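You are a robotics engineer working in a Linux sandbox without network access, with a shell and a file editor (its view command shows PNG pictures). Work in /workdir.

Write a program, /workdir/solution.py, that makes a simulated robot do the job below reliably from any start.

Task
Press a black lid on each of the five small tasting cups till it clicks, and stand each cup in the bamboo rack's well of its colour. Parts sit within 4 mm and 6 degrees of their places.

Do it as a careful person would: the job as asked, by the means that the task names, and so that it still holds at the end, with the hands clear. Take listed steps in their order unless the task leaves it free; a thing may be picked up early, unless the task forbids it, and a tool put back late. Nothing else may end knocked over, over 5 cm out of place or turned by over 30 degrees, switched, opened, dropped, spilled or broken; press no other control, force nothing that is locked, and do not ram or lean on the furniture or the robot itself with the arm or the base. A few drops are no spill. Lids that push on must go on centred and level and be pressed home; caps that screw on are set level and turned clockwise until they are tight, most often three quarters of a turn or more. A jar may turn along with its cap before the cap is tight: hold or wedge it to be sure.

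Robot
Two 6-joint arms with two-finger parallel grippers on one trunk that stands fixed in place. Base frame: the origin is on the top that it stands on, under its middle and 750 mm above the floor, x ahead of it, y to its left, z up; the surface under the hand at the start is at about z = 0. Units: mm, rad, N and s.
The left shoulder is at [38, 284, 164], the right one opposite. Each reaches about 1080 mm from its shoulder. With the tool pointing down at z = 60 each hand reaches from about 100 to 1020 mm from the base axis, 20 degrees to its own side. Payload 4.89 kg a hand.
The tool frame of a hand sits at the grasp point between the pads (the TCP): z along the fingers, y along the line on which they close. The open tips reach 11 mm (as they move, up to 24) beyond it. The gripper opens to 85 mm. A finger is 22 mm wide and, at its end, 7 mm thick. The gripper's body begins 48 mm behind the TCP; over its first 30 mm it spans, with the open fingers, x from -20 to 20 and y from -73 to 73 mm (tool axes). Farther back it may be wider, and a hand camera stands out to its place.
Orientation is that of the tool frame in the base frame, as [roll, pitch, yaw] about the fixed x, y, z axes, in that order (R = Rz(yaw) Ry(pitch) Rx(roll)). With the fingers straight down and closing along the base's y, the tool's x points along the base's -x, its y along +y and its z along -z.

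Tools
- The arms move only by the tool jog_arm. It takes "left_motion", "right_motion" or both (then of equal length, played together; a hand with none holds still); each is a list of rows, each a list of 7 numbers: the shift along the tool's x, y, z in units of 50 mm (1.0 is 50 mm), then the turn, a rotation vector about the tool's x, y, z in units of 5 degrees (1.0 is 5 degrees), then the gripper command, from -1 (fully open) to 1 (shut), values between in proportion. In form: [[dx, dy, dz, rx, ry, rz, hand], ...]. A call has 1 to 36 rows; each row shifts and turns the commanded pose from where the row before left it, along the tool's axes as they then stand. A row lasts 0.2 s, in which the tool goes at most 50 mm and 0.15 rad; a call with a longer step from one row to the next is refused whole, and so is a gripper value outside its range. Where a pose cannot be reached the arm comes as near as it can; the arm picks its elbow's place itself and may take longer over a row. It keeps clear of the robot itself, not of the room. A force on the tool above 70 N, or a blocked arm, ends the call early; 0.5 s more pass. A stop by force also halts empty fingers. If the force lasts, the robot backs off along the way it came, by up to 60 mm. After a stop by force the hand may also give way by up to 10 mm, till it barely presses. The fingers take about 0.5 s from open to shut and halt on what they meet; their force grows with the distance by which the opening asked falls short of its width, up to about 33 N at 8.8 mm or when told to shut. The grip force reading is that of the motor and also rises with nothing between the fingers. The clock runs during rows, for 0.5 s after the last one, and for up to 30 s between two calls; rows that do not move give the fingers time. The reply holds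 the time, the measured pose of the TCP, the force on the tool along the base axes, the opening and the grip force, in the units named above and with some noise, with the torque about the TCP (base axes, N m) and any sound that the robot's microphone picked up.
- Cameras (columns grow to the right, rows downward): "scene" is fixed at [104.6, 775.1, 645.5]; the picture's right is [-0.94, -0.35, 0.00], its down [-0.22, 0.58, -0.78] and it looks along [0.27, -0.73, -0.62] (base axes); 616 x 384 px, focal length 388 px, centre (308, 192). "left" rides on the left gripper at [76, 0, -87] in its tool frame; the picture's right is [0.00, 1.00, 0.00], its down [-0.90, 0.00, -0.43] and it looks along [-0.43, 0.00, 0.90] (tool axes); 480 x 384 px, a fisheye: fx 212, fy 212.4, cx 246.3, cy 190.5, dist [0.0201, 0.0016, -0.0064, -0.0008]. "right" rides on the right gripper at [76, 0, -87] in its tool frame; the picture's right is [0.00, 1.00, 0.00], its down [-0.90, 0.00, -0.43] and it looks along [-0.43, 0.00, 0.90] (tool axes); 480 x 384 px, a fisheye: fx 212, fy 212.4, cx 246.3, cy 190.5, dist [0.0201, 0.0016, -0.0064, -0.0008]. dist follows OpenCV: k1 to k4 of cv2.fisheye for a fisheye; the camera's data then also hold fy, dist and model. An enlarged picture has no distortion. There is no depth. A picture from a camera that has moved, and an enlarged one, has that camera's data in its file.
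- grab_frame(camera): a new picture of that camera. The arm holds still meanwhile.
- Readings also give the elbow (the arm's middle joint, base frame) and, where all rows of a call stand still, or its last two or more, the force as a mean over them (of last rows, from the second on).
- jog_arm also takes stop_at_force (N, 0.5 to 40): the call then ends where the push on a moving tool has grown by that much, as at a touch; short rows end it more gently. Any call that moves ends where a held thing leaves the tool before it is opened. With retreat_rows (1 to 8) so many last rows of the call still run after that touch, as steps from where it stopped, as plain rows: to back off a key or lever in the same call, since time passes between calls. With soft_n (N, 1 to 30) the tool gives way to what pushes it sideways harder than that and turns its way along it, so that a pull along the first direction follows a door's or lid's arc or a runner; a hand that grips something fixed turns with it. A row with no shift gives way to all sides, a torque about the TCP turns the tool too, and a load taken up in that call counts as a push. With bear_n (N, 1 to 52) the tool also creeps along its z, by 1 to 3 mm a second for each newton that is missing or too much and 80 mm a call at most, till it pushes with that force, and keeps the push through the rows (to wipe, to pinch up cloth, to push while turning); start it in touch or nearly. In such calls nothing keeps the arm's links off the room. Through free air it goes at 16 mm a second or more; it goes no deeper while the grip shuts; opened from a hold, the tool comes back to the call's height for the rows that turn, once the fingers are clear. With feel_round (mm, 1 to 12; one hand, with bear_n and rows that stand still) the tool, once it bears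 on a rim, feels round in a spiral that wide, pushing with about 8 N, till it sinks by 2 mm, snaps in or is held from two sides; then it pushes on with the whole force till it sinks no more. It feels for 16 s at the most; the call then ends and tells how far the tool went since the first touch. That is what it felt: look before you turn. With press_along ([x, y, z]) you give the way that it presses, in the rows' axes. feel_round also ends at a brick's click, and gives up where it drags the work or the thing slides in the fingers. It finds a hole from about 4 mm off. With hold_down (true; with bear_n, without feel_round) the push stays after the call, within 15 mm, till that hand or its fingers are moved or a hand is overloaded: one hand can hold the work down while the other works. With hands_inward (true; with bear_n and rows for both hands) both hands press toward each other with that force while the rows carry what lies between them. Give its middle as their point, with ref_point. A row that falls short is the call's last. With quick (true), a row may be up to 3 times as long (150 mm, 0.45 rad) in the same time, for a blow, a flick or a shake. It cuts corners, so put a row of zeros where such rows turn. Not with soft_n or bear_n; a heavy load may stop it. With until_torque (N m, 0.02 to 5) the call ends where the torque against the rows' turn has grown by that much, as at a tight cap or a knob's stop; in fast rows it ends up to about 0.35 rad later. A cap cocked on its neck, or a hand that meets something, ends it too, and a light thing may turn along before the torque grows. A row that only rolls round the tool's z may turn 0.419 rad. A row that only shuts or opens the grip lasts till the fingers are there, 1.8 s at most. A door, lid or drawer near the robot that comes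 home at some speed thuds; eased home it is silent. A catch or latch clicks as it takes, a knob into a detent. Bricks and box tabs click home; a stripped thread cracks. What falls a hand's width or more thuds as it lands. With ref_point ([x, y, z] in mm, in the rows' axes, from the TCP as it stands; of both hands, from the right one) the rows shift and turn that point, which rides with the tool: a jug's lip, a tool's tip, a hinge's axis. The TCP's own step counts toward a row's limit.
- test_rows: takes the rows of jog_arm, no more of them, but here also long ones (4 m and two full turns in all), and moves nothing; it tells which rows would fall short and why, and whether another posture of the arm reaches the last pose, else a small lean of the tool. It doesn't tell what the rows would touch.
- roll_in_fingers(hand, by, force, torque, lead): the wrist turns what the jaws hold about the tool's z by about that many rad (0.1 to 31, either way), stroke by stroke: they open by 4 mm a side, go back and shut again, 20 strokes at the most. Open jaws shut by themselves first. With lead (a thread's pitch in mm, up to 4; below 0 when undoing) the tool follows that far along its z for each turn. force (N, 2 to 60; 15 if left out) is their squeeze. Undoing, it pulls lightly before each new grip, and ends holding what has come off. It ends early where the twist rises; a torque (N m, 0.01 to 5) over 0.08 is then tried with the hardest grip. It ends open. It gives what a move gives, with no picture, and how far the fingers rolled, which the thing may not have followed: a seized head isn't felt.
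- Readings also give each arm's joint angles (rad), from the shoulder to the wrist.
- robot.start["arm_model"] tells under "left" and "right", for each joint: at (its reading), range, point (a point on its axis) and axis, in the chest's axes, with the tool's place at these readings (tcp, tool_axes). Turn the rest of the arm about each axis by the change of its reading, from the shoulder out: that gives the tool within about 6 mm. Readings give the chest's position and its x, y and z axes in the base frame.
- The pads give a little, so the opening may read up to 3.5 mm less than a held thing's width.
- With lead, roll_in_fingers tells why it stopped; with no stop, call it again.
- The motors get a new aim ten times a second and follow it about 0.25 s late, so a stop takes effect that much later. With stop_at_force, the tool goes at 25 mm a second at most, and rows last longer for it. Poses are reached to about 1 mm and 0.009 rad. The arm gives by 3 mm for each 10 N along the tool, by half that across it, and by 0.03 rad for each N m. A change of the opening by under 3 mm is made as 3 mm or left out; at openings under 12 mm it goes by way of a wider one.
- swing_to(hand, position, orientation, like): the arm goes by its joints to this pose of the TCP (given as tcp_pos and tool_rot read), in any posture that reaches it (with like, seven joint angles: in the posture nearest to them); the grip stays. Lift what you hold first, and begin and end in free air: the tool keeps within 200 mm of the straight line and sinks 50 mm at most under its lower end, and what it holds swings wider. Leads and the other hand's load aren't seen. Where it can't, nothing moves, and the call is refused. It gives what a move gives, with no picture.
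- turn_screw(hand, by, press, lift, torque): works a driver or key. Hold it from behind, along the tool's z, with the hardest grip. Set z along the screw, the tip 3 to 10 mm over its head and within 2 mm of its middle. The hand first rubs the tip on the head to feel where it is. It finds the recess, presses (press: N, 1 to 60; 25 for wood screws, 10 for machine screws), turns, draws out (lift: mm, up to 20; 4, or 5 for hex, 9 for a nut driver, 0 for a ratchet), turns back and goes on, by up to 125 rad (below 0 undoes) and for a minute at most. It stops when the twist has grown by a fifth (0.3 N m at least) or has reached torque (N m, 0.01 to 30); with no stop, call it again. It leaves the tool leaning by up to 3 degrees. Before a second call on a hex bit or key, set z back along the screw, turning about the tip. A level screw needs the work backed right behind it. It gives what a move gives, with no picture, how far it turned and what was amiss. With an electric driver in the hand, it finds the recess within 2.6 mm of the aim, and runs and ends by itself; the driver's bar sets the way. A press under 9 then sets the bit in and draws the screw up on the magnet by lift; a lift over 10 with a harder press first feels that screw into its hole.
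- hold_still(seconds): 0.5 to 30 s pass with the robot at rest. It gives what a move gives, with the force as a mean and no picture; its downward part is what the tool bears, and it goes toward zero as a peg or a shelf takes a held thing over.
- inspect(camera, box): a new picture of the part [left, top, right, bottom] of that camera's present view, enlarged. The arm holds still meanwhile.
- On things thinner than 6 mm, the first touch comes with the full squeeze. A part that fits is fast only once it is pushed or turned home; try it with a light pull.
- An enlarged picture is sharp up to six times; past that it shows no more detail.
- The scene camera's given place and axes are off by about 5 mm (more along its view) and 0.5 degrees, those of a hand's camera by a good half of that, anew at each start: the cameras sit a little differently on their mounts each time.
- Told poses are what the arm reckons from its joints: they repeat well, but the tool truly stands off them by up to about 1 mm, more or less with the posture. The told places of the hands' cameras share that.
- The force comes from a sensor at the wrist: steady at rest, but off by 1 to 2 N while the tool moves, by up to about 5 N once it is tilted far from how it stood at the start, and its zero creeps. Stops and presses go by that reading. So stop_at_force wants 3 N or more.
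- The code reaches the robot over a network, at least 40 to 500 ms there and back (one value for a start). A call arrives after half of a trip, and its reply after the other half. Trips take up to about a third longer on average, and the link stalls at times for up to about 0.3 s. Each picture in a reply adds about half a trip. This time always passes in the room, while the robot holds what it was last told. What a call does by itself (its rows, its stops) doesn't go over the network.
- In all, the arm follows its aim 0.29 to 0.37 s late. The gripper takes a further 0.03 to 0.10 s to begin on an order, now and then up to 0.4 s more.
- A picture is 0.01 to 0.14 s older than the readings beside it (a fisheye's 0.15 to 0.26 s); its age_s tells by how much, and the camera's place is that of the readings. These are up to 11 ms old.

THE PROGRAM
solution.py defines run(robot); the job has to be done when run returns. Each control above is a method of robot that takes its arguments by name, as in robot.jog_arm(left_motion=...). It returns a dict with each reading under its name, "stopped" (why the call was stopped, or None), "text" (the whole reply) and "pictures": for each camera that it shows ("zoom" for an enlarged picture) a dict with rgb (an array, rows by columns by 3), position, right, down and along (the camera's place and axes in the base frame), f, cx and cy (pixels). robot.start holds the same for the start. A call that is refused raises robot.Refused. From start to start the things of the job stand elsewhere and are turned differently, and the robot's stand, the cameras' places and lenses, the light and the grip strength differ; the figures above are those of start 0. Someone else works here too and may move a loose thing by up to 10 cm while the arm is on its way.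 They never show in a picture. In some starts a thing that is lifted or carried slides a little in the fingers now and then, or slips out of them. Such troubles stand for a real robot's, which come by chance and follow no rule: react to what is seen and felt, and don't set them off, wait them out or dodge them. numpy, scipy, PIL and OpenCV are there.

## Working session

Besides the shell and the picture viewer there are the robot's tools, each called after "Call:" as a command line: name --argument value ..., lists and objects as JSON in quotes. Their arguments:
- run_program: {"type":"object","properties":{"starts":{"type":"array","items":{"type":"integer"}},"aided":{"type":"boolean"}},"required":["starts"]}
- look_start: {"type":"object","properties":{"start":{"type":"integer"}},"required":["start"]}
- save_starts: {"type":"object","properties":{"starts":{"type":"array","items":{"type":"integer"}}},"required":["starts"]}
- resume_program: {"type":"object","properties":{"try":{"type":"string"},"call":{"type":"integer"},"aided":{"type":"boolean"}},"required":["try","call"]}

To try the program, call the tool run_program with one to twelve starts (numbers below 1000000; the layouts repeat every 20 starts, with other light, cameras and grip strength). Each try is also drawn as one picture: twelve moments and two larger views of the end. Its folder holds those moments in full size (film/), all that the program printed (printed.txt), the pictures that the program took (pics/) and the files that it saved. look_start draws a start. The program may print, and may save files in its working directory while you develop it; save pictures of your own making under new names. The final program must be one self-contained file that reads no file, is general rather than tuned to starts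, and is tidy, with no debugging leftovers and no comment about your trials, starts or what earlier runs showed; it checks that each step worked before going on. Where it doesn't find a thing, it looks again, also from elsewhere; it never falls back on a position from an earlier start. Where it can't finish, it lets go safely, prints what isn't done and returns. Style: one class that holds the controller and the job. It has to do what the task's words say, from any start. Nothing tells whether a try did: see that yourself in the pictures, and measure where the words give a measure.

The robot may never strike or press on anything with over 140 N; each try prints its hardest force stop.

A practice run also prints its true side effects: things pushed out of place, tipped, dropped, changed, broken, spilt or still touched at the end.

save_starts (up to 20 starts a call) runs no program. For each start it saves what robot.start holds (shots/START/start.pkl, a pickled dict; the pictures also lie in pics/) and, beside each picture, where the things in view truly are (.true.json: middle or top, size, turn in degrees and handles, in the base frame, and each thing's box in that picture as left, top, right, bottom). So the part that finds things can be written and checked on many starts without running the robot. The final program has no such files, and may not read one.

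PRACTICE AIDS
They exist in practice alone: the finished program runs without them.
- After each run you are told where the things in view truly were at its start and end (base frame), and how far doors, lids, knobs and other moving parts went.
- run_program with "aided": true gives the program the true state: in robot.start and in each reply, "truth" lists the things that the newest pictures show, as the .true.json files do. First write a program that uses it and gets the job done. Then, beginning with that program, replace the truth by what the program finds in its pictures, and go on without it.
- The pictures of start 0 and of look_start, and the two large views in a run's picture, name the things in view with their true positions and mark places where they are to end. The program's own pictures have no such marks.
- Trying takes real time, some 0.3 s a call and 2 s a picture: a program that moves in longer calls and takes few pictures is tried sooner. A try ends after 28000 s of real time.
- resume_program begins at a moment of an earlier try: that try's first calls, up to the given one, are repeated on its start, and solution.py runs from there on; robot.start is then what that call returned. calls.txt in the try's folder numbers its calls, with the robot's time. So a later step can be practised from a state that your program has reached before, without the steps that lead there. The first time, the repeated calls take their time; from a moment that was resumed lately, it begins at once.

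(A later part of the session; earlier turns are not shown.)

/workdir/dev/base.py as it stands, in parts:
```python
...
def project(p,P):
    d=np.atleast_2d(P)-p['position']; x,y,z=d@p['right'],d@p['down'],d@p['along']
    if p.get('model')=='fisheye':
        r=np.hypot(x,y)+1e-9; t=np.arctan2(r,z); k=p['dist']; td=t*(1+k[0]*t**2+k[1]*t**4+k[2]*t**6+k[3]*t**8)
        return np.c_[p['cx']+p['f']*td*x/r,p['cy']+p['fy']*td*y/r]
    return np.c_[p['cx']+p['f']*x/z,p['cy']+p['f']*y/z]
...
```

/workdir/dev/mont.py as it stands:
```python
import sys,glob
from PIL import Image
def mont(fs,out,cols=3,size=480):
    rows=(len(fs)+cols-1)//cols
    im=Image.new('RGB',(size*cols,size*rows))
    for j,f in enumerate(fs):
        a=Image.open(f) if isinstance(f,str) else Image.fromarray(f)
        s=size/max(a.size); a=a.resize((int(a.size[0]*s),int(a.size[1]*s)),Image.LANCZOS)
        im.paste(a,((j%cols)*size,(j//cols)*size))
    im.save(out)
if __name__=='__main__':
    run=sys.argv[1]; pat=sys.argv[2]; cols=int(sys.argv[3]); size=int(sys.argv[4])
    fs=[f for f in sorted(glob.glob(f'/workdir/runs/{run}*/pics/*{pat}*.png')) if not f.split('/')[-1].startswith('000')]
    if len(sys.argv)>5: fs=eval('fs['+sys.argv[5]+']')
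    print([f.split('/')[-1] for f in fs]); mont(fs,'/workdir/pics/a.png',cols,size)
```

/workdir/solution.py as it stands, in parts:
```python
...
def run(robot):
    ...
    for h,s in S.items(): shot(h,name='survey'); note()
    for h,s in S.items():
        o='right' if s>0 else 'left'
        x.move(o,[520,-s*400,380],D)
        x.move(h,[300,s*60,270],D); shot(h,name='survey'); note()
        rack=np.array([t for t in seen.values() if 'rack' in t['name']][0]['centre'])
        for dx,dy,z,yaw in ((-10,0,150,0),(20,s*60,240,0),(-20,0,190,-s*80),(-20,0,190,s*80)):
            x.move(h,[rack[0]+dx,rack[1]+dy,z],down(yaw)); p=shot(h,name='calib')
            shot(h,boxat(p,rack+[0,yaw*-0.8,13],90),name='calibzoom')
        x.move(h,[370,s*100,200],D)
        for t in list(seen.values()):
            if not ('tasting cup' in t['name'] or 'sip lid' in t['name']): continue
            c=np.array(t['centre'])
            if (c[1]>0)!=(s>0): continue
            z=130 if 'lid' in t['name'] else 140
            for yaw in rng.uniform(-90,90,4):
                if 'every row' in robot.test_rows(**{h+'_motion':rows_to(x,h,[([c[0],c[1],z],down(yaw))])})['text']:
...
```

View /workdir/pics/a.png

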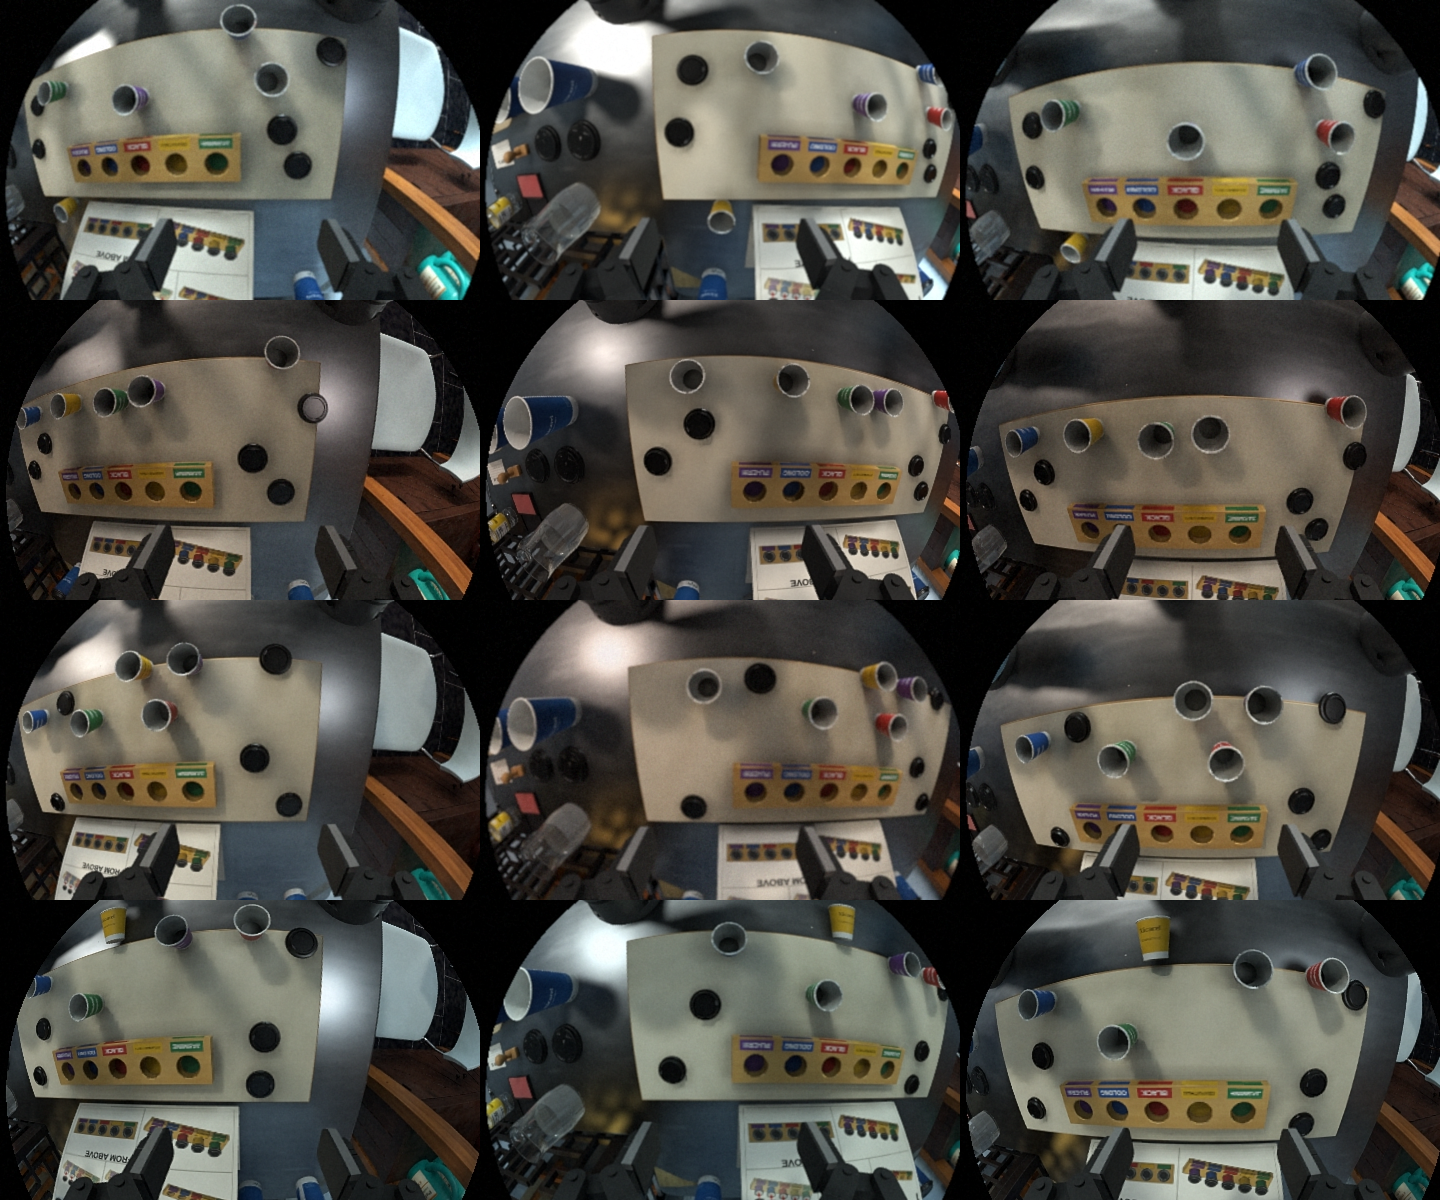

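```bash
cd /workdir; python3 - <<'EOF'
import pickle,sys
sys.path.insert(0,'dev')
from mont import mont
ims=[]
for s in (0,9,19,34):
    S=pickle.load(open(f'runs/009_start{s}/shots.pkl','rb'))
    ims+=[p['rgb'] for p in S if p['name']=='close']
mont(ims[:36],'pics/a.png',9,190)
EOF
```

```text
(no output)
```

View /workdir/pics/a.png

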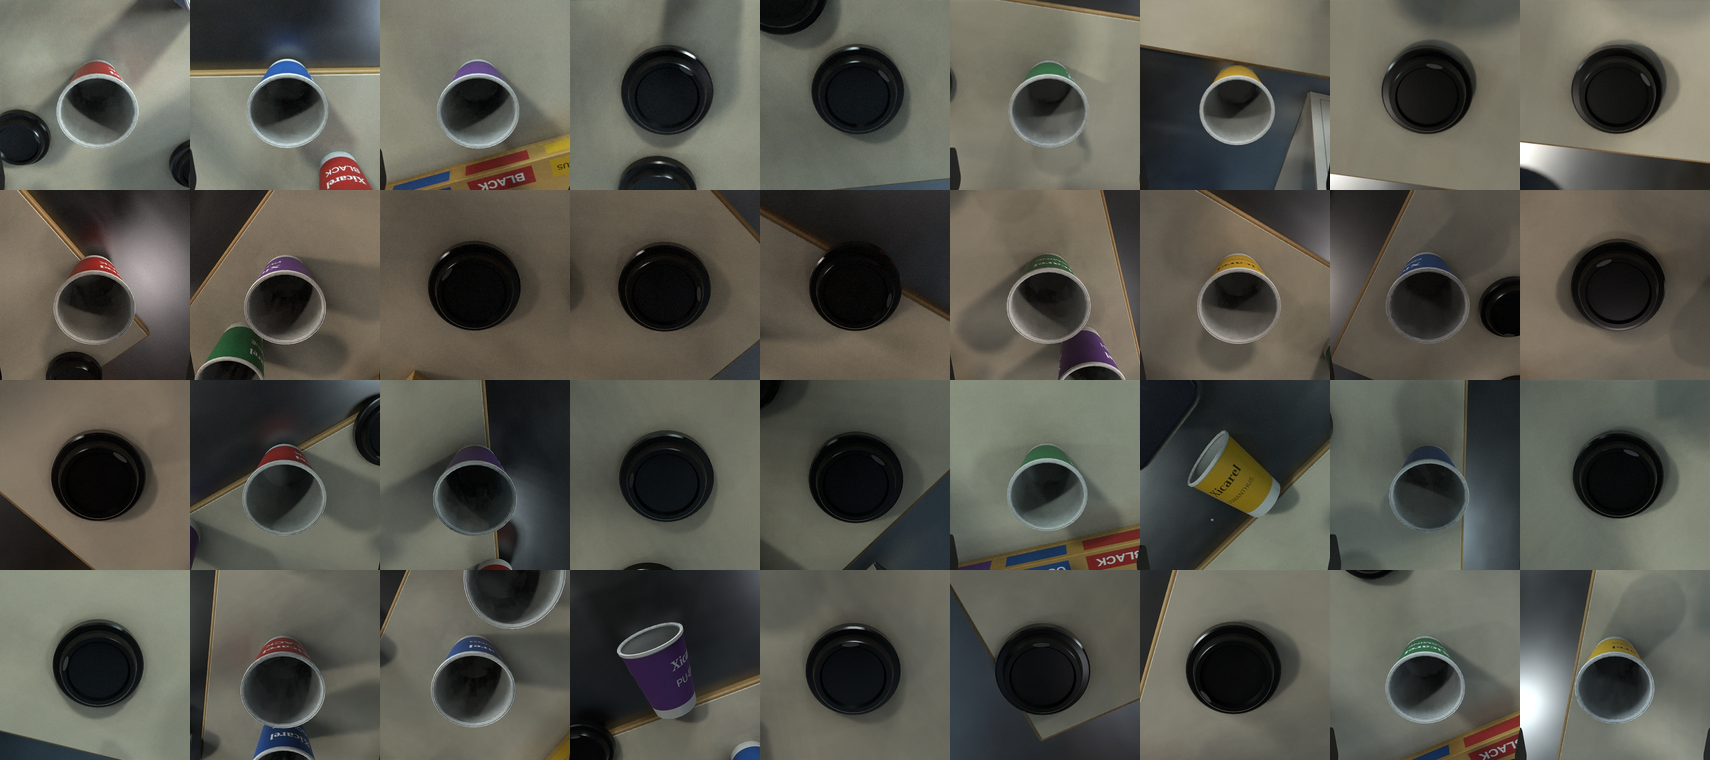

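```bash
cd /workdir; cat > dev/geo.py <<'EOF'
import pickle,sys,numpy as np,cv2
sys.path.insert(0,'/workdir/dev')
from base import project
from scipy.ndimage import map_coordinates
def samp(img,uv):
    return np.stack([map_coordinates(img[...,c].astype(np.float32),[uv[:,1],uv[:,0]],order=1) for c in range(3)],-1)
def ortho(p,x0,x1,y0,y1,z,res):
    X,Y=np.meshgrid(np.arange(x0,x1,res),np.arange(y0,y1,res),indexing='ij')
    return samp(p['rgb'],project(p,np.c_[X.ravel(),Y.ravel(),np.full(X.size,z)])).reshape(*X.shape,3).astype(np.uint8)
EOF
python3 - <<'EOF'
import sys; sys.path.insert(0,'dev')
from geo import *
from PIL import Image
S=pickle.load(open('runs/009_start34/shots.pkl','rb'))
Z=[p for p in S if p['name']=='calibzoom']
ims=[ortho(p,405,510,-235,185,38,0.3) for p in (Z[0],Z[2],Z[3])]
Image.fromarray(np.vstack(ims)).save('pics/a.png')
o=ims[0].astype(float)
def edges(prof,t0,res,thr):
    g=np.linalg.norm(np.gradient(cv2.GaussianBlur(prof[:,None,:],(1,0),0,sigmaY=1.5)[:,0],axis=0),axis=1)
    return [(round(t0+i*res,1),int(g[i])) for i in range(1,len(g)-1) if g[i]>thr and g[i]>=g[i-1] and g[i]>g[i+1]]
print('along y @x=421',edges(o[int((421-405)/.3):int((423-405)/.3)].mean(0),-235,.3,4))
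print('along y @x=468',edges(o[int((467-405)/.3):int((469-405)/.3)].mean(0),-235,.3,2.5))
print('along x @y=2',edges(o[:,int((1+235)/.3):int((3+235)/.3)].mean(1),405,.3,2.5))
print('along x @y=-26',edges(o[:,int((-27+235)/.3):int((-25+235)/.3)].mean(1),405,.3,2.5))
EOF
```

```text
along y @x=421 [(-124.0, 18), (-74.8, 16), (-58.3, 12), (3.8, 14), (20.3, 4), (69.5, 31)]
along y @x=468 [(-133.6, 22), (-127.3, 11), (-82.9, 18), (-51.1, 7), (-49.3, 15), (-46.3, 3), (-10.9, 5), (-4.9, 11), (-3.1, 6), (28.4, 17), (36.8, 2), (72.8, 11), (75.2, 6), (79.1, 34)]
along x @y=2 [(410.7, 10), (412.2, 9), (414.9, 21), (416.4, 15), (420.0, 14), (439.5, 13), (504.3, 11)]
along x @y=-26 [(410.7, 10), (411.9, 10), (414.9, 20), (416.4, 13), (420.0, 12), (427.5, 34), (429.0, 26), (431.1, 13), (434.4, 34), (439.8, 13), (446.4, 16), (478.2, 6), (488.4, 4), (491.1, 17), (493.5, 11), (504.3, 11)]
```

View /workdir/pics/a.png

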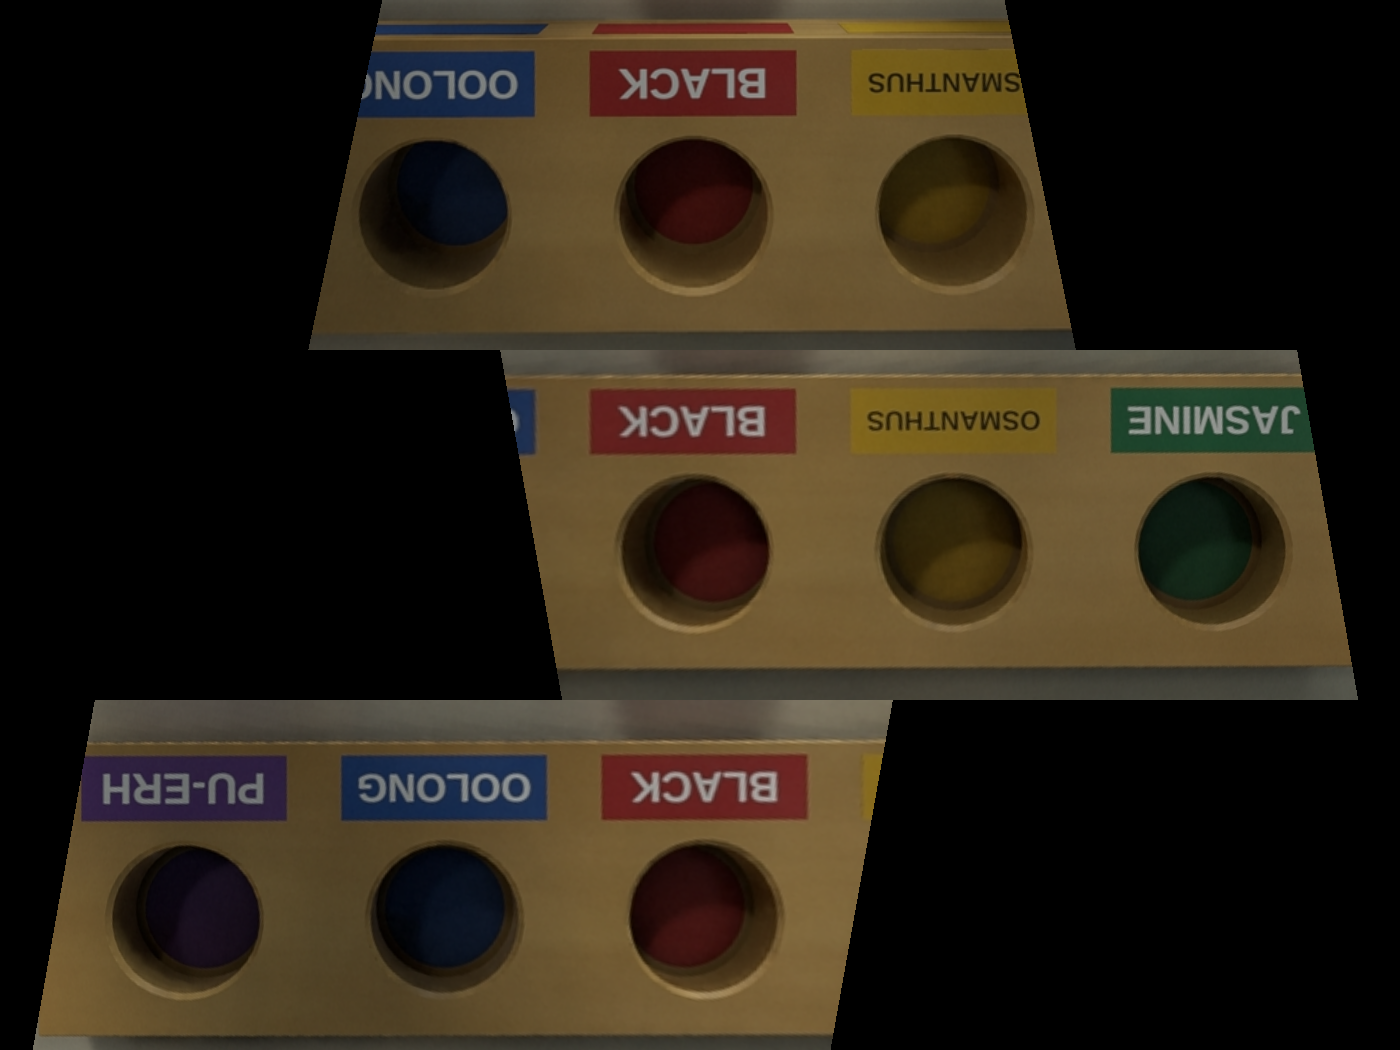

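```bash
cd /workdir && ls -la . dev runs shots/0 && cat dev/base.py && cat dev/geo.py && cat dev/mont.py
```

```text
.:
total 40
drwxr-xr-x  7 agent agent 4096 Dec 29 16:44 .
drwxr-xr-x 22 root  root  4096 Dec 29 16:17 ..
drwxr-xr-x  2 agent agent 4096 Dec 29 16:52 dev
drwxr-xr-x  2 agent agent 4096 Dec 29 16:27 pics
drwxr-xr-x 15 agent agent 4096 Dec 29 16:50 runs
drwxr-xr-x 22 agent agent 4096 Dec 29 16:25 shots
-rw-r--r--  1 agent agent 5409 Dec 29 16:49 solution.py
drwxr-xr-x  3 agent agent 4096 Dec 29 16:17 start0

dev:
total 20
drwxr-xr-x 2 agent agent 4096 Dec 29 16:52 .
drwxr-xr-x 7 agent agent 4096 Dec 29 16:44 ..
-rw-r--r-- 1 agent agent 2942 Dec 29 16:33 base.py
-rw-r--r-- 1 agent agent    0 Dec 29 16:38 fk.py
-rw-r--r-- 1 agent agent  498 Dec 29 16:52 geo.py
-rw-r--r-- 1 agent agent  776 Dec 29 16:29 mont.py

runs:
total 60
drwxr-xr-x 15 agent agent 4096 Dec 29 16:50 .
drwxr-xr-x  7 agent agent 4096 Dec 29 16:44 ..
drwxr-xr-x  4 agent agent 4096 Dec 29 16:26 002_start1
drwxr-xr-x  4 agent agent 4096 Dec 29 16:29 003_start1
drwxr-xr-x  4 agent agent 4096 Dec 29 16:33 004_start1
drwxr-xr-x  4 agent agent 4096 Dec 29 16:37 005_start1
drwxr-xr-x  4 agent agent 4096 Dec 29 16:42 006_start1
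drwxr-xr-x  4 agent agent 4096 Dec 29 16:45 007_start0
drwxr-xr-x  4 agent agent 4096 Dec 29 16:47 008_start0
drwxr-xr-x  4 agent agent 4096 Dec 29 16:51 009_start0
drwxr-xr-x  4 agent agent 4096 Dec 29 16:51 009_start10
drwxr-xr-x  4 agent agent 4096 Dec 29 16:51 009_start19
drwxr-xr-x  4 agent agent 4096 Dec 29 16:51 009_start2
drwxr-xr-x  4 agent agent 4096 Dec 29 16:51 009_start34
drwxr-xr-x  4 agent agent 4096 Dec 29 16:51 009_start9

shots/0:
total 1792
drwxr-xr-x  3 agent agent    4096 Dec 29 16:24 .
drwxr-xr-x 22 agent agent    4096 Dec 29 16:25 ..
drwxr-xr-x  2 agent agent    4096 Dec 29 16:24 pics
-rw-r--r--  1 agent agent 1820392 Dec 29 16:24 start.pkl
import numpy as np, pickle, cv2
from scipy.spatial.transform import Rotation as Rot
D=Rot.from_euler('xyz',[np.pi,0,np.pi])
def down(yaw=0,pitch=0): return Rot.from_euler('z',yaw,degrees=True)*D*Rot.from_euler('y',pitch,degrees=True)
class X:
    def __init__(s,robot):
        s.robot=robot; s.r=robot.start; s.g={'left':-1,'right':-1}; s.shots=[]; s.cmd={h:s.pose(h) for h in ('left','right')}
    def pose(s,h):
        return np.array(s.r[h+'_tcp_pos'],float), Rot.from_euler('xyz', s.r[h+'_tool_rot'])
    def show(s,h,tag=''):
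        r=s.r
        extra=[l for l in r['text'].split('\n') if not l.startswith(('left','right','chest','time'))]
        p,R=s.pose(h); c,C=s.cmd[h]
        print(tag,r['time'],r[h+'_tcp_pos'],'err',np.round(p-c,1),np.round((R*C.inv()).as_rotvec()*1000).astype(int),'F',r[h+'_contact_force'],'op',r[h+'_opening'],r[h+'_finger_force'],(r['stopped'] or '')[:20],[e for e in extra if not e.startswith('stopped')] or '',[ (k,r[k]) for k in r if 'sound' in k or 'hear' in k] or '')
    def move(s,h,p=None,R=None,g=None,step=40,still=2,tag='',**kw):
        p0,R0=s.cmd[h]
        R=R0 if R is None else R
        p=p0 if p is None else np.array(p,float)
        if g is not None: s.g[h]=g
        g=s.g[h]
        rv=(R0.inv()*R).as_rotvec()
        n=int(max(1,np.ceil(np.linalg.norm(p-p0)/step),np.ceil(np.linalg.norm(rv)/0.13)))
        rows=[];Rc=R0
        for i in range(n):
            rows.append(list(Rc.inv().apply((p-p0)/n)/50)+list(rv/n/np.radians(5))+[g])
            Rc=Rc*Rot.from_rotvec(rv/n)
        rows+=[[0]*6+[g]]*still
        s.r=s.robot.jog_arm(**{h+'_motion':[[float(x) for x in w] for w in rows]},**kw)
        s.cmd[h]=s.pose(h) if s.r['stopped'] else (p,R)
        s.show(h,tag)
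    def grip(s,h,w,tag='grip'):
        s.g[h]=1-2*w/85
        s.r=s.robot.jog_arm(**{h+'_motion':[[0]*6+[s.g[h]]]*4}); s.show(h,tag)
    def shot(s,cam,box=None,name=''):
        q=s.robot.grab_frame(camera=cam) if box is None else s.robot.inspect(camera=cam,box=[int(b) for b in box])
        p=list(q['pictures'].values())[0]; p['name']=name; p['read']={k:v for k,v in q.items() if k!='pictures'}
        s.shots.append(p); s.last=q
        pickle.dump(s.shots,open('shots.pkl','wb'))
        return p
    def truth(s,name,near=None):
        return [(t['name'][:6],t['centre'],t.get('tilt'),t.get('foot_top_z')) for t in s.last.get('truth',[]) if name in t['name'] and (near is None or np.hypot(t['centre'][0]-near[0],t['centre'][1]-near[1])<40)]
def project(p,P):
    d=np.atleast_2d(P)-p['position']; x,y,z=d@p['right'],d@p['down'],d@p['along']
    if p.get('model')=='fisheye':
        r=np.hypot(x,y)+1e-9; t=np.arctan2(r,z); k=p['dist']; td=t*(1+k[0]*t**2+k[1]*t**4+k[2]*t**6+k[3]*t**8)
        return np.c_[p['cx']+p['f']*td*x/r,p['cy']+p['fy']*td*y/r]
    return np.c_[p['cx']+p['f']*x/z,p['cy']+p['f']*y/z]
def boxat(p,P,half):
    u,v=project(p,P)[0]; return [u-half,v-half,u+half,v+half]
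import pickle,sys,numpy as np,cv2
sys.path.insert(0,'/workdir/dev')
from base import project
from scipy.ndimage import map_coordinates
def samp(img,uv):
    return np.stack([map_coordinates(img[...,c].astype(np.float32),[uv[:,1],uv[:,0]],order=1) for c in range(3)],-1)
def ortho(p,x0,x1,y0,y1,z,res):
    X,Y=np.meshgrid(np.arange(x0,x1,res),np.arange(y0,y1,res),indexing='ij')
    return samp(p['rgb'],project(p,np.c_[X.ravel(),Y.ravel(),np.full(X.size,z)])).reshape(*X.shape,3).astype(np.uint8)
import sys,glob
from PIL import Image
def mont(fs,out,cols=3,size=480):
    rows=(len(fs)+cols-1)//cols
    im=Image.new('RGB',(size*cols,size*rows))
    for j,f in enumerate(fs):
        a=Image.open(f) if isinstance(f,str) else Image.fromarray(f)
        s=size/max(a.size); a=a.resize((int(a.size[0]*s),int(a.size[1]*s)),Image.LANCZOS)
        im.paste(a,((j%cols)*size,(j//cols)*size))
    im.save(out)
if __name__=='__main__':
    run=sys.argv[1]; pat=sys.argv[2]; cols=int(sys.argv[3]); size=int(sys.argv[4])
    fs=[f for f in sorted(glob.glob(f'/workdir/runs/{run}*/pics/*{pat}*.png')) if not f.split('/')[-1].startswith('000')]
    if len(sys.argv)>5: fs=eval('fs['+sys.argv[5]+']')
    print([f.split('/')[-1] for f in fs]); mont(fs,'/workdir/pics/a.png',cols,size)
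```

```bash
cd /workdir && cat solution.py | sed -n 1,400p | tail -90; cat shots/0/pics/*scene*.true.json | head -150
```

```text
def down(yaw=0,pitch=0): return Rot.from_euler('z',yaw,degrees=True)*D*Rot.from_euler('y',pitch,degrees=True)
class X:
    def __init__(s,robot):
        s.robot=robot; s.r=robot.start; s.g={'left':-1,'right':-1}; s.shots=[]; s.cmd={h:s.pose(h) for h in ('left','right')}
    def pose(s,h):
        return np.array(s.r[h+'_tcp_pos'],float), Rot.from_euler('xyz', s.r[h+'_tool_rot'])
    def show(s,h,tag=''):
        r=s.r
        extra=[l for l in r['text'].split('\n') if not l.startswith(('left','right','chest','time'))]
        p,R=s.pose(h); c,C=s.cmd[h]
        print(tag,r['time'],r[h+'_tcp_pos'],'err',np.round(p-c,1),np.round((R*C.inv()).as_rotvec()*1000).astype(int),'F',r[h+'_contact_force'],'op',r[h+'_opening'],r[h+'_finger_force'],(r['stopped'] or '')[:20],[e for e in extra if not e.startswith('stopped')] or '',[ (k,r[k]) for k in r if 'sound' in k or 'hear' in k] or '')
    def move(s,h,p=None,R=None,g=None,step=40,still=2,tag='',**kw):
        p0,R0=s.cmd[h]
        R=R0 if R is None else R
        p=p0 if p is None else np.array(p,float)
        if g is not None: s.g[h]=g
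        g=s.g[h]
        rv=(R0.inv()*R).as_rotvec()
        n=int(max(1,np.ceil(np.linalg.norm(p-p0)/step),np.ceil(np.linalg.norm(rv)/0.13)))
        rows=[];Rc=R0
        for i in range(n):
            rows.append(list(Rc.inv().apply((p-p0)/n)/50)+list(rv/n/np.radians(5))+[g])
            Rc=Rc*Rot.from_rotvec(rv/n)
        rows+=[[0]*6+[g]]*still
        s.r=s.robot.jog_arm(**{h+'_motion':[[float(x) for x in w] for w in rows]},**kw)
        s.cmd[h]=s.pose(h) if s.r['stopped'] else (p,R)
        s.show(h,tag)
    def grip(s,h,w,tag='grip'):
        s.g[h]=1-2*w/85
        s.r=s.robot.jog_arm(**{h+'_motion':[[0]*6+[s.g[h]]]*4}); s.show(h,tag)
    def shot(s,cam,box=None,name=''):
        q=s.robot.grab_frame(camera=cam) if box is None else s.robot.inspect(camera=cam,box=[int(b) for b in box])
        p=list(q['pictures'].values())[0]; p['name']=name; p['read']={k:v for k,v in q.items() if k!='pictures'}
        s.shots.append(p); s.last=q
        pickle.dump(s.shots,open('shots.pkl','wb'))
        return p
    def truth(s,name,near=None):
        return [(t['name'][:6],t['centre'],t.get('tilt'),t.get('foot_top_z')) for t in s.last.get('truth',[]) if name in t['name'] and (near is None or np.hypot(t['centre'][0]-near[0],t['centre'][1]-near[1])<40)]
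def project(p,P):
    d=np.atleast_2d(P)-p['position']; x,y,z=d@p['right'],d@p['down'],d@p['along']
    if p.get('model')=='fisheye':
        r=np.hypot(x,y)+1e-9; t=np.arctan2(r,z); k=p['dist']; td=t*(1+k[0]*t**2+k[1]*t**4+k[2]*t**6+k[3]*t**8)
        return np.c_[p['cx']+p['f']*td*x/r,p['cy']+p['fy']*td*y/r]
    return np.c_[p['cx']+p['f']*x/z,p['cy']+p['f']*y/z]
def boxat(p,P,half):
    u,v=project(p,P)[0]; return [u-half,v-half,u+half,v+half]
def rows_to(x,h,way):
    p0,R0=x.cmd[h]; rows=[]
    for p,R in way:
        p=np.array(p,float); rv=(R0.inv()*R).as_rotvec()
        rows.append([float(v) for v in list(R0.inv().apply(p-p0)/50)+list(rv/np.radians(5))+[-0.7]])
        p0,R0=p,R
    return rows
def run(robot):
    x=X(robot); x.show=lambda *a,**k:None
    rng=np.random.default_rng(int(robot.start['left_tcp_pos'][0]*10))
    def shot(h,box=None,name=''):
        if box is not None:
            d=np.array([max(0,-box[0])-max(0,box[2]-480),max(0,-box[1])-max(0,box[3]-384)]); box=np.array(box)+np.r_[d,d]
        p=x.shot(h,box,name); p['hand']=h; p['tool']={k:v for k,v in x.r.items() if k.startswith(h)}; return p
    S={'left':1,'right':-1}
    for h,s in S.items():
        p=x.pose(h)[0]; x.move(h,[p[0],p[1],380],D); x.move(h,[450,s*300,380],D)
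    for h,s in S.items(): x.move(h,[370,s*230,310],D)
    seen={}
    def note():
        for t in x.last['truth']: seen[(t['name'],tuple(t['centre']))]=t
    for h,s in S.items(): shot(h,name='survey'); note()
    for h,s in S.items():
        o='right' if s>0 else 'left'
        x.move(o,[520,-s*400,380],D)
        x.move(h,[300,s*60,270],D); shot(h,name='survey'); note()
        rack=np.array([t for t in seen.values() if 'rack' in t['name']][0]['centre'])
        for dx,dy,z,yaw in ((-10,0,150,0),(20,s*60,240,0),(-20,0,190,-s*80),(-20,0,190,s*80)):
            x.move(h,[rack[0]+dx,rack[1]+dy,z],down(yaw)); p=shot(h,name='calib')
            shot(h,boxat(p,rack+[0,yaw*-0.8,13],90),name='calibzoom')
        x.move(h,[370,s*100,200],D)
        for t in list(seen.values()):
            if not ('tasting cup' in t['name'] or 'sip lid' in t['name']): continue
            c=np.array(t['centre'])
            if (c[1]>0)!=(s>0): continue
            z=130 if 'lid' in t['name'] else 140
            for yaw in rng.uniform(-90,90,4):
                if 'every row' in robot.test_rows(**{h+'_motion':rows_to(x,h,[([c[0],c[1],z],down(yaw))])})['text']:
                    x.move(h,[c[0],c[1],z],down(yaw))
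                    cam=dict(p); P,R=x.pose(h); cam['position']=P+R.apply([76,0,-87]); cam['right']=R.apply([0,1,0]); cam['down']=R.apply([-.902,0,-.431]); cam['along']=R.apply([-.431,0,.902])
                    q=shot(h,boxat(cam,c,55 if 'lid' in t['name'] else 70),name='close'); q['target']=t
                    break
        x.move(h,[370,s*200,300],D); x.move(h,[520,s*400,380],D)
    pickle.dump(x.shots,open('shots.pkl','wb'))
{"time_s": 0.0, "things": [{"name": "green tasting cup", "centre": [235.0, -179.0, 44.0], "size": [52.0, 52.0, 64.0], "yaw": 112.0, "tilt": 0, "foot_top_z": [12.0, 76.0], "box": [373, 142, 392, 170]}, {"name": "yellow tasting cup", "centre": [523.0, -240.0, 32.0], "size": [52.0, 52.0, 64.0], "yaw": 89.0, "tilt": 0, "foot_top_z": [0.0, 64.0], "box": [287, 120, 304, 145]}, {"name": "red tasting cup", "centre": [272.0, 266.0, 44.0], "size": [52.0, 52.0, 64.0], "yaw": -172.0, "tilt": 0, "foot_top_z": [12.0, 76.0], "box": [305, 244, 331, 282]}, {"name": "blue tasting cup", "centre": [180.0, 217.0, 44.0], "size": [52.0, 52.0, 64.0], "yaw": -84.0, "tilt": 0, "foot_top_z": [12.0, 76.0], "box": [356, 239, 382, 276]}, {"name": "purple tasting cup", "centre": [289.0, 31.0, 44.0], "size": [52.0, 52.0, 64.0], "yaw": -109.0, "tilt": 0, "foot_top_z": [12.0, 76.0], "box": [332, 179, 354, 210]}, {"name": "small sip lid", "centre": [358.0, 294.0, 20.0], "size": [58.0, 58.0, 15.0], "yaw": -90.0, "tilt": 0, "foot_top_z": [12.0, 27.0], "box": [260, 261, 288, 284]}, {"name": "small sip lid", "centre": [426.0, 329.0, 20.0], "size": [58.0, 58.0, 15.0], "yaw": -145.0, "tilt": 0, "foot_top_z": [12.0, 27.0], "box": [223, 264, 251, 288]}, {"name": "small sip lid", "centre": [248.0, -290.0, 20.0], "size": [58.0, 58.0, 15.0], "yaw": 177.0, "tilt": 0, "foot_top_z": [12.0, 27.0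], "box": [375, 139, 393, 148]}, {"name": "small sip lid", "centre": [361.0, -318.0, 20.0], "size": [58.0, 58.0, 15.0], "yaw": 133.0, "tilt": 0, "foot_top_z": [12.0, 27.0], "box": [342, 129, 360, 140]}, {"name": "small sip lid", "centre": [206.0, 379.0, 20.0], "size": [58.0, 58.0, 15.0], "yaw": -121.0, "tilt": 0, "foot_top_z": [12.0, 27.0], "box": [315, 314, 347, 344]}, {"name": "cup lid", "centre": [745.0, -265.0, 153.0], "size": [96.0, 96.0, 17.0], "yaw": 31.0, "tilt": 0, "foot_top_z": [144.0, 161.0]}, {"name": "sip flap", "centre": [760.0, -288.0, 162.0], "handles": [[767.0, -300.0, 162.0]], "moves": "turns", "axis": [-0.86, -0.52, 0.0], "pivot": [753.0, -277.0, 162.0], "now": 0.0, "shut_open": [0.0, 184.0]}, {"name": "sip flap", "centre": [802.0, -110.0, 162.0], "handles": [[803.0, -123.0, 162.0]], "moves": "turns", "axis": [-0.99, -0.12, 0.0], "pivot": [800.0, -96.0, 162.0], "now": 0.0, "shut_open": [0.0, 184.0]}, {"name": "cup lid", "centre": [798.0, -82.0, 153.0], "size": [96.0, 96.0, 17.0], "yaw": 7.0, "tilt": 0, "foot_top_z": [144.0, 161.0]}, {"name": "paper cup", "centre": [745.0, -265.0, 75.0], "size": [89.0, 87.0, 150.0], "yaw": 31.0, "tilt": 0, "foot_top_z": [0.0, 150.0]}, {"name": "tasting flight leaflet", "centre": [622.0, 32.0, 133.0], "size": [420.0, 193.0, 265.0], "yaw": -92.0, "tilt": 0, "foot_top_z": [0.0, 265.0], "box": [131, 61, 290, 241]}]}
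```

```bash
cd /workdir && cat > dev/v.py <<'E'
import pickle,sys,glob,numpy as np
sys.path.insert(0,'/workdir/dev')
from mont import mont
def load(k,run='009'): return pickle.load(open(f'/workdir/runs/{run}_start{k}/shots.pkl','rb'))
if __name__=='__main__':
    S=load(0)
    mont([p['rgb'] for p in S if p['name']=='survey']+[p['rgb'] for p in load(2) if p['name']=='survey'][:2],'/workdir/pics/a.png',3,640)
    print({k:v for k,v in S[0].items() if k not in('rgb','read')})
E
python3 dev/v.py; python3 - <<'E'
import pickle
s=pickle.load(open('/workdir/shots/0/start.pkl','rb'))
print(s.keys()); print(s['arm_model'])
for c,p in s['pictures'].items(): print(c,{k:v for k,v in p.items() if k!='rgb'})
E
```

```text
{'position': array([293.8, 230. , 396. ]), 'right': array([-9.e-04,  1.e+00,  3.e-04]), 'down': array([9.021e-01, 7.000e-04, 4.317e-01]), 'along': array([ 4.317e-01,  7.000e-04, -9.021e-01]), 'f': 212.0, 'cx': 246.3, 'cy': 190.5, 'fy': 212.4, 'dist': array([ 0.0201,  0.0016, -0.0064, -0.0008]), 'model': 'fisheye', 'age_s': 0.22, 'name': 'survey', 'hand': 'left', 'tool': {'left_tcp_pos': [369.7, 230.6, 309.8], 'left_tool_rot': [-3.142, 0.0, 3.142], 'left_contact_force': [0.2, -0.1, -0.2], 'left_mean force': [0.23, -0.04, 0.0], 'left_ft_torque': [0.01, 0.03, 0.01], 'left_opening': 85.1, 'left_finger_force': 0.1, 'left_joint angles': [0.171, -0.372, 0.0, 1.963, 1.592, 1.571, 0.173], 'left_elbow': [-93.9, 439.9, 560.1]}}
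dict_keys(['stopped', 'text', 'time', 'left_tcp_pos', 'left_tool_rot', 'left_contact_force', 'left_ft_torque', 'left_opening', 'left_finger_force', 'left_joint angles', 'left_elbow', 'right_tcp_pos', 'right_tool_rot', 'right_contact_force', 'right_ft_torque', 'right_opening', 'right_finger_force', 'right_joint angles', 'right_elbow', 'chest position', 'chest axes', 'pictures', 'arm_model'])
{'left': {'at': [0.15987, -0.01012, 0.0, 1.56399, 1.55422, 1.57149, 0.16092], 'range': [[-2.96706, 2.96706], [-1.65806, 1.95477], [0.0, 0.0], [0.03491, 2.86234], [-1.15192, 4.76475], [-2.96706, 2.96706], [-3.05433, 3.05433]], 'point': [[60.0, 420.0, 0.0], [38.0, 283.8, 0.0], [38.0, 283.8, 0.0], [54.7, 413.8, 425.0], [441.6, 351.4, 431.6], [421.4, 226.0, 431.6], [520.2, 210.1, 331.7]], 'axis': [[0.0, 0.0, -1.0], [0.1592, 0.9873, 0.0], [0.0, 0.0, 0.0], [0.1592, 0.9873, 0.0], [-0.1592, -0.9873, 0.0], [0.9873, -0.1592, 0.0004], [-0.0005, -0.0006, 1.0]], 'slides': [False, False, False, False, False, False, False], 'tcp': [520.2, 210.2, 189.6], 'tool_axes': [[-1.0, -0.0011, -0.0005], [-0.0011, 1.0, 0.0006], [0.0005, 0.0006, -1.0]]}, 'right': {'at': [0.20892, 0.20612, 0.0, 1.39382, 1.60012, 1.57045, 0.20961], 'range': [[-2.96706, 2.96706], [-1.65806, 1.95477], [0.0, 0.0], [0.03491, 2.86234], [-1.15192, 4.76475], [-2.96706, 2.96706], [-3.05433, 3.05433]], 'point': [[60.0, -420.0, 0.0], [31.4, -285.0, 0.0], [31.4, -285.0, 0.0], [143.7, -395.1, 416.0], [527.0, -313.8, 404.6], [500.6, -189.6, 404.6], [598.5, -168.8, 304.6]], 'axis': [[0.0, 0.0, 1.0], [-0.2074, 0.9783, 0.0], [0.0, 0.0, 0.0], [-0.2074, 0.9783, 0.0], [0.2074, -0.9783, 0.0], [-0.9783, -0.2074, -0.0001], [0.0001, 0.0003, -1.0]], 'slides': [False, False, False, False, False, False, False], 'tcp': [598.5, -168.8, 162.5], 'tool_axes': [[-1.0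, 0.0006, -0.0001], [0.0006, 1.0, 0.0003], [0.0001, 0.0003, -1.0]]}}
scene {'position': array([104.6, 775.1, 645.5]), 'right': array([-0.9376, -0.3477,  0.    ]), 'down': array([-0.2162,  0.583 , -0.7832]), 'along': array([ 0.2723, -0.7343, -0.6218]), 'f': 388.4, 'cx': 308.0, 'cy': 192.0, 'age_s': 0.114}
right {'position': array([ 521.6, -168.4,  413.2]), 'right': array([ 6.e-04,  1.e+00, -1.e-04]), 'down': array([ 9.023e-01, -5.000e-04,  4.311e-01]), 'along': array([ 4.311e-01, -4.000e-04, -9.023e-01]), 'f': 212.0, 'cx': 246.3, 'cy': 190.5, 'fy': 212.4, 'dist': array([ 0.0201,  0.0016, -0.0064, -0.0008]), 'model': 'fisheye', 'age_s': 0.229}
left {'position': array([444.4, 209.7, 439.6]), 'right': array([-1.1e-03,  1.0e+00,  3.0e-04]), 'down': array([9.022e-01, 8.000e-04, 4.314e-01]), 'along': array([ 4.314e-01,  7.000e-04, -9.022e-01]), 'f': 212.0, 'cx': 246.3, 'cy': 190.5, 'fy': 212.4, 'dist': array([ 0.0201,  0.0016, -0.0064, -0.0008]), 'model': 'fisheye', 'age_s': 0.243}
```

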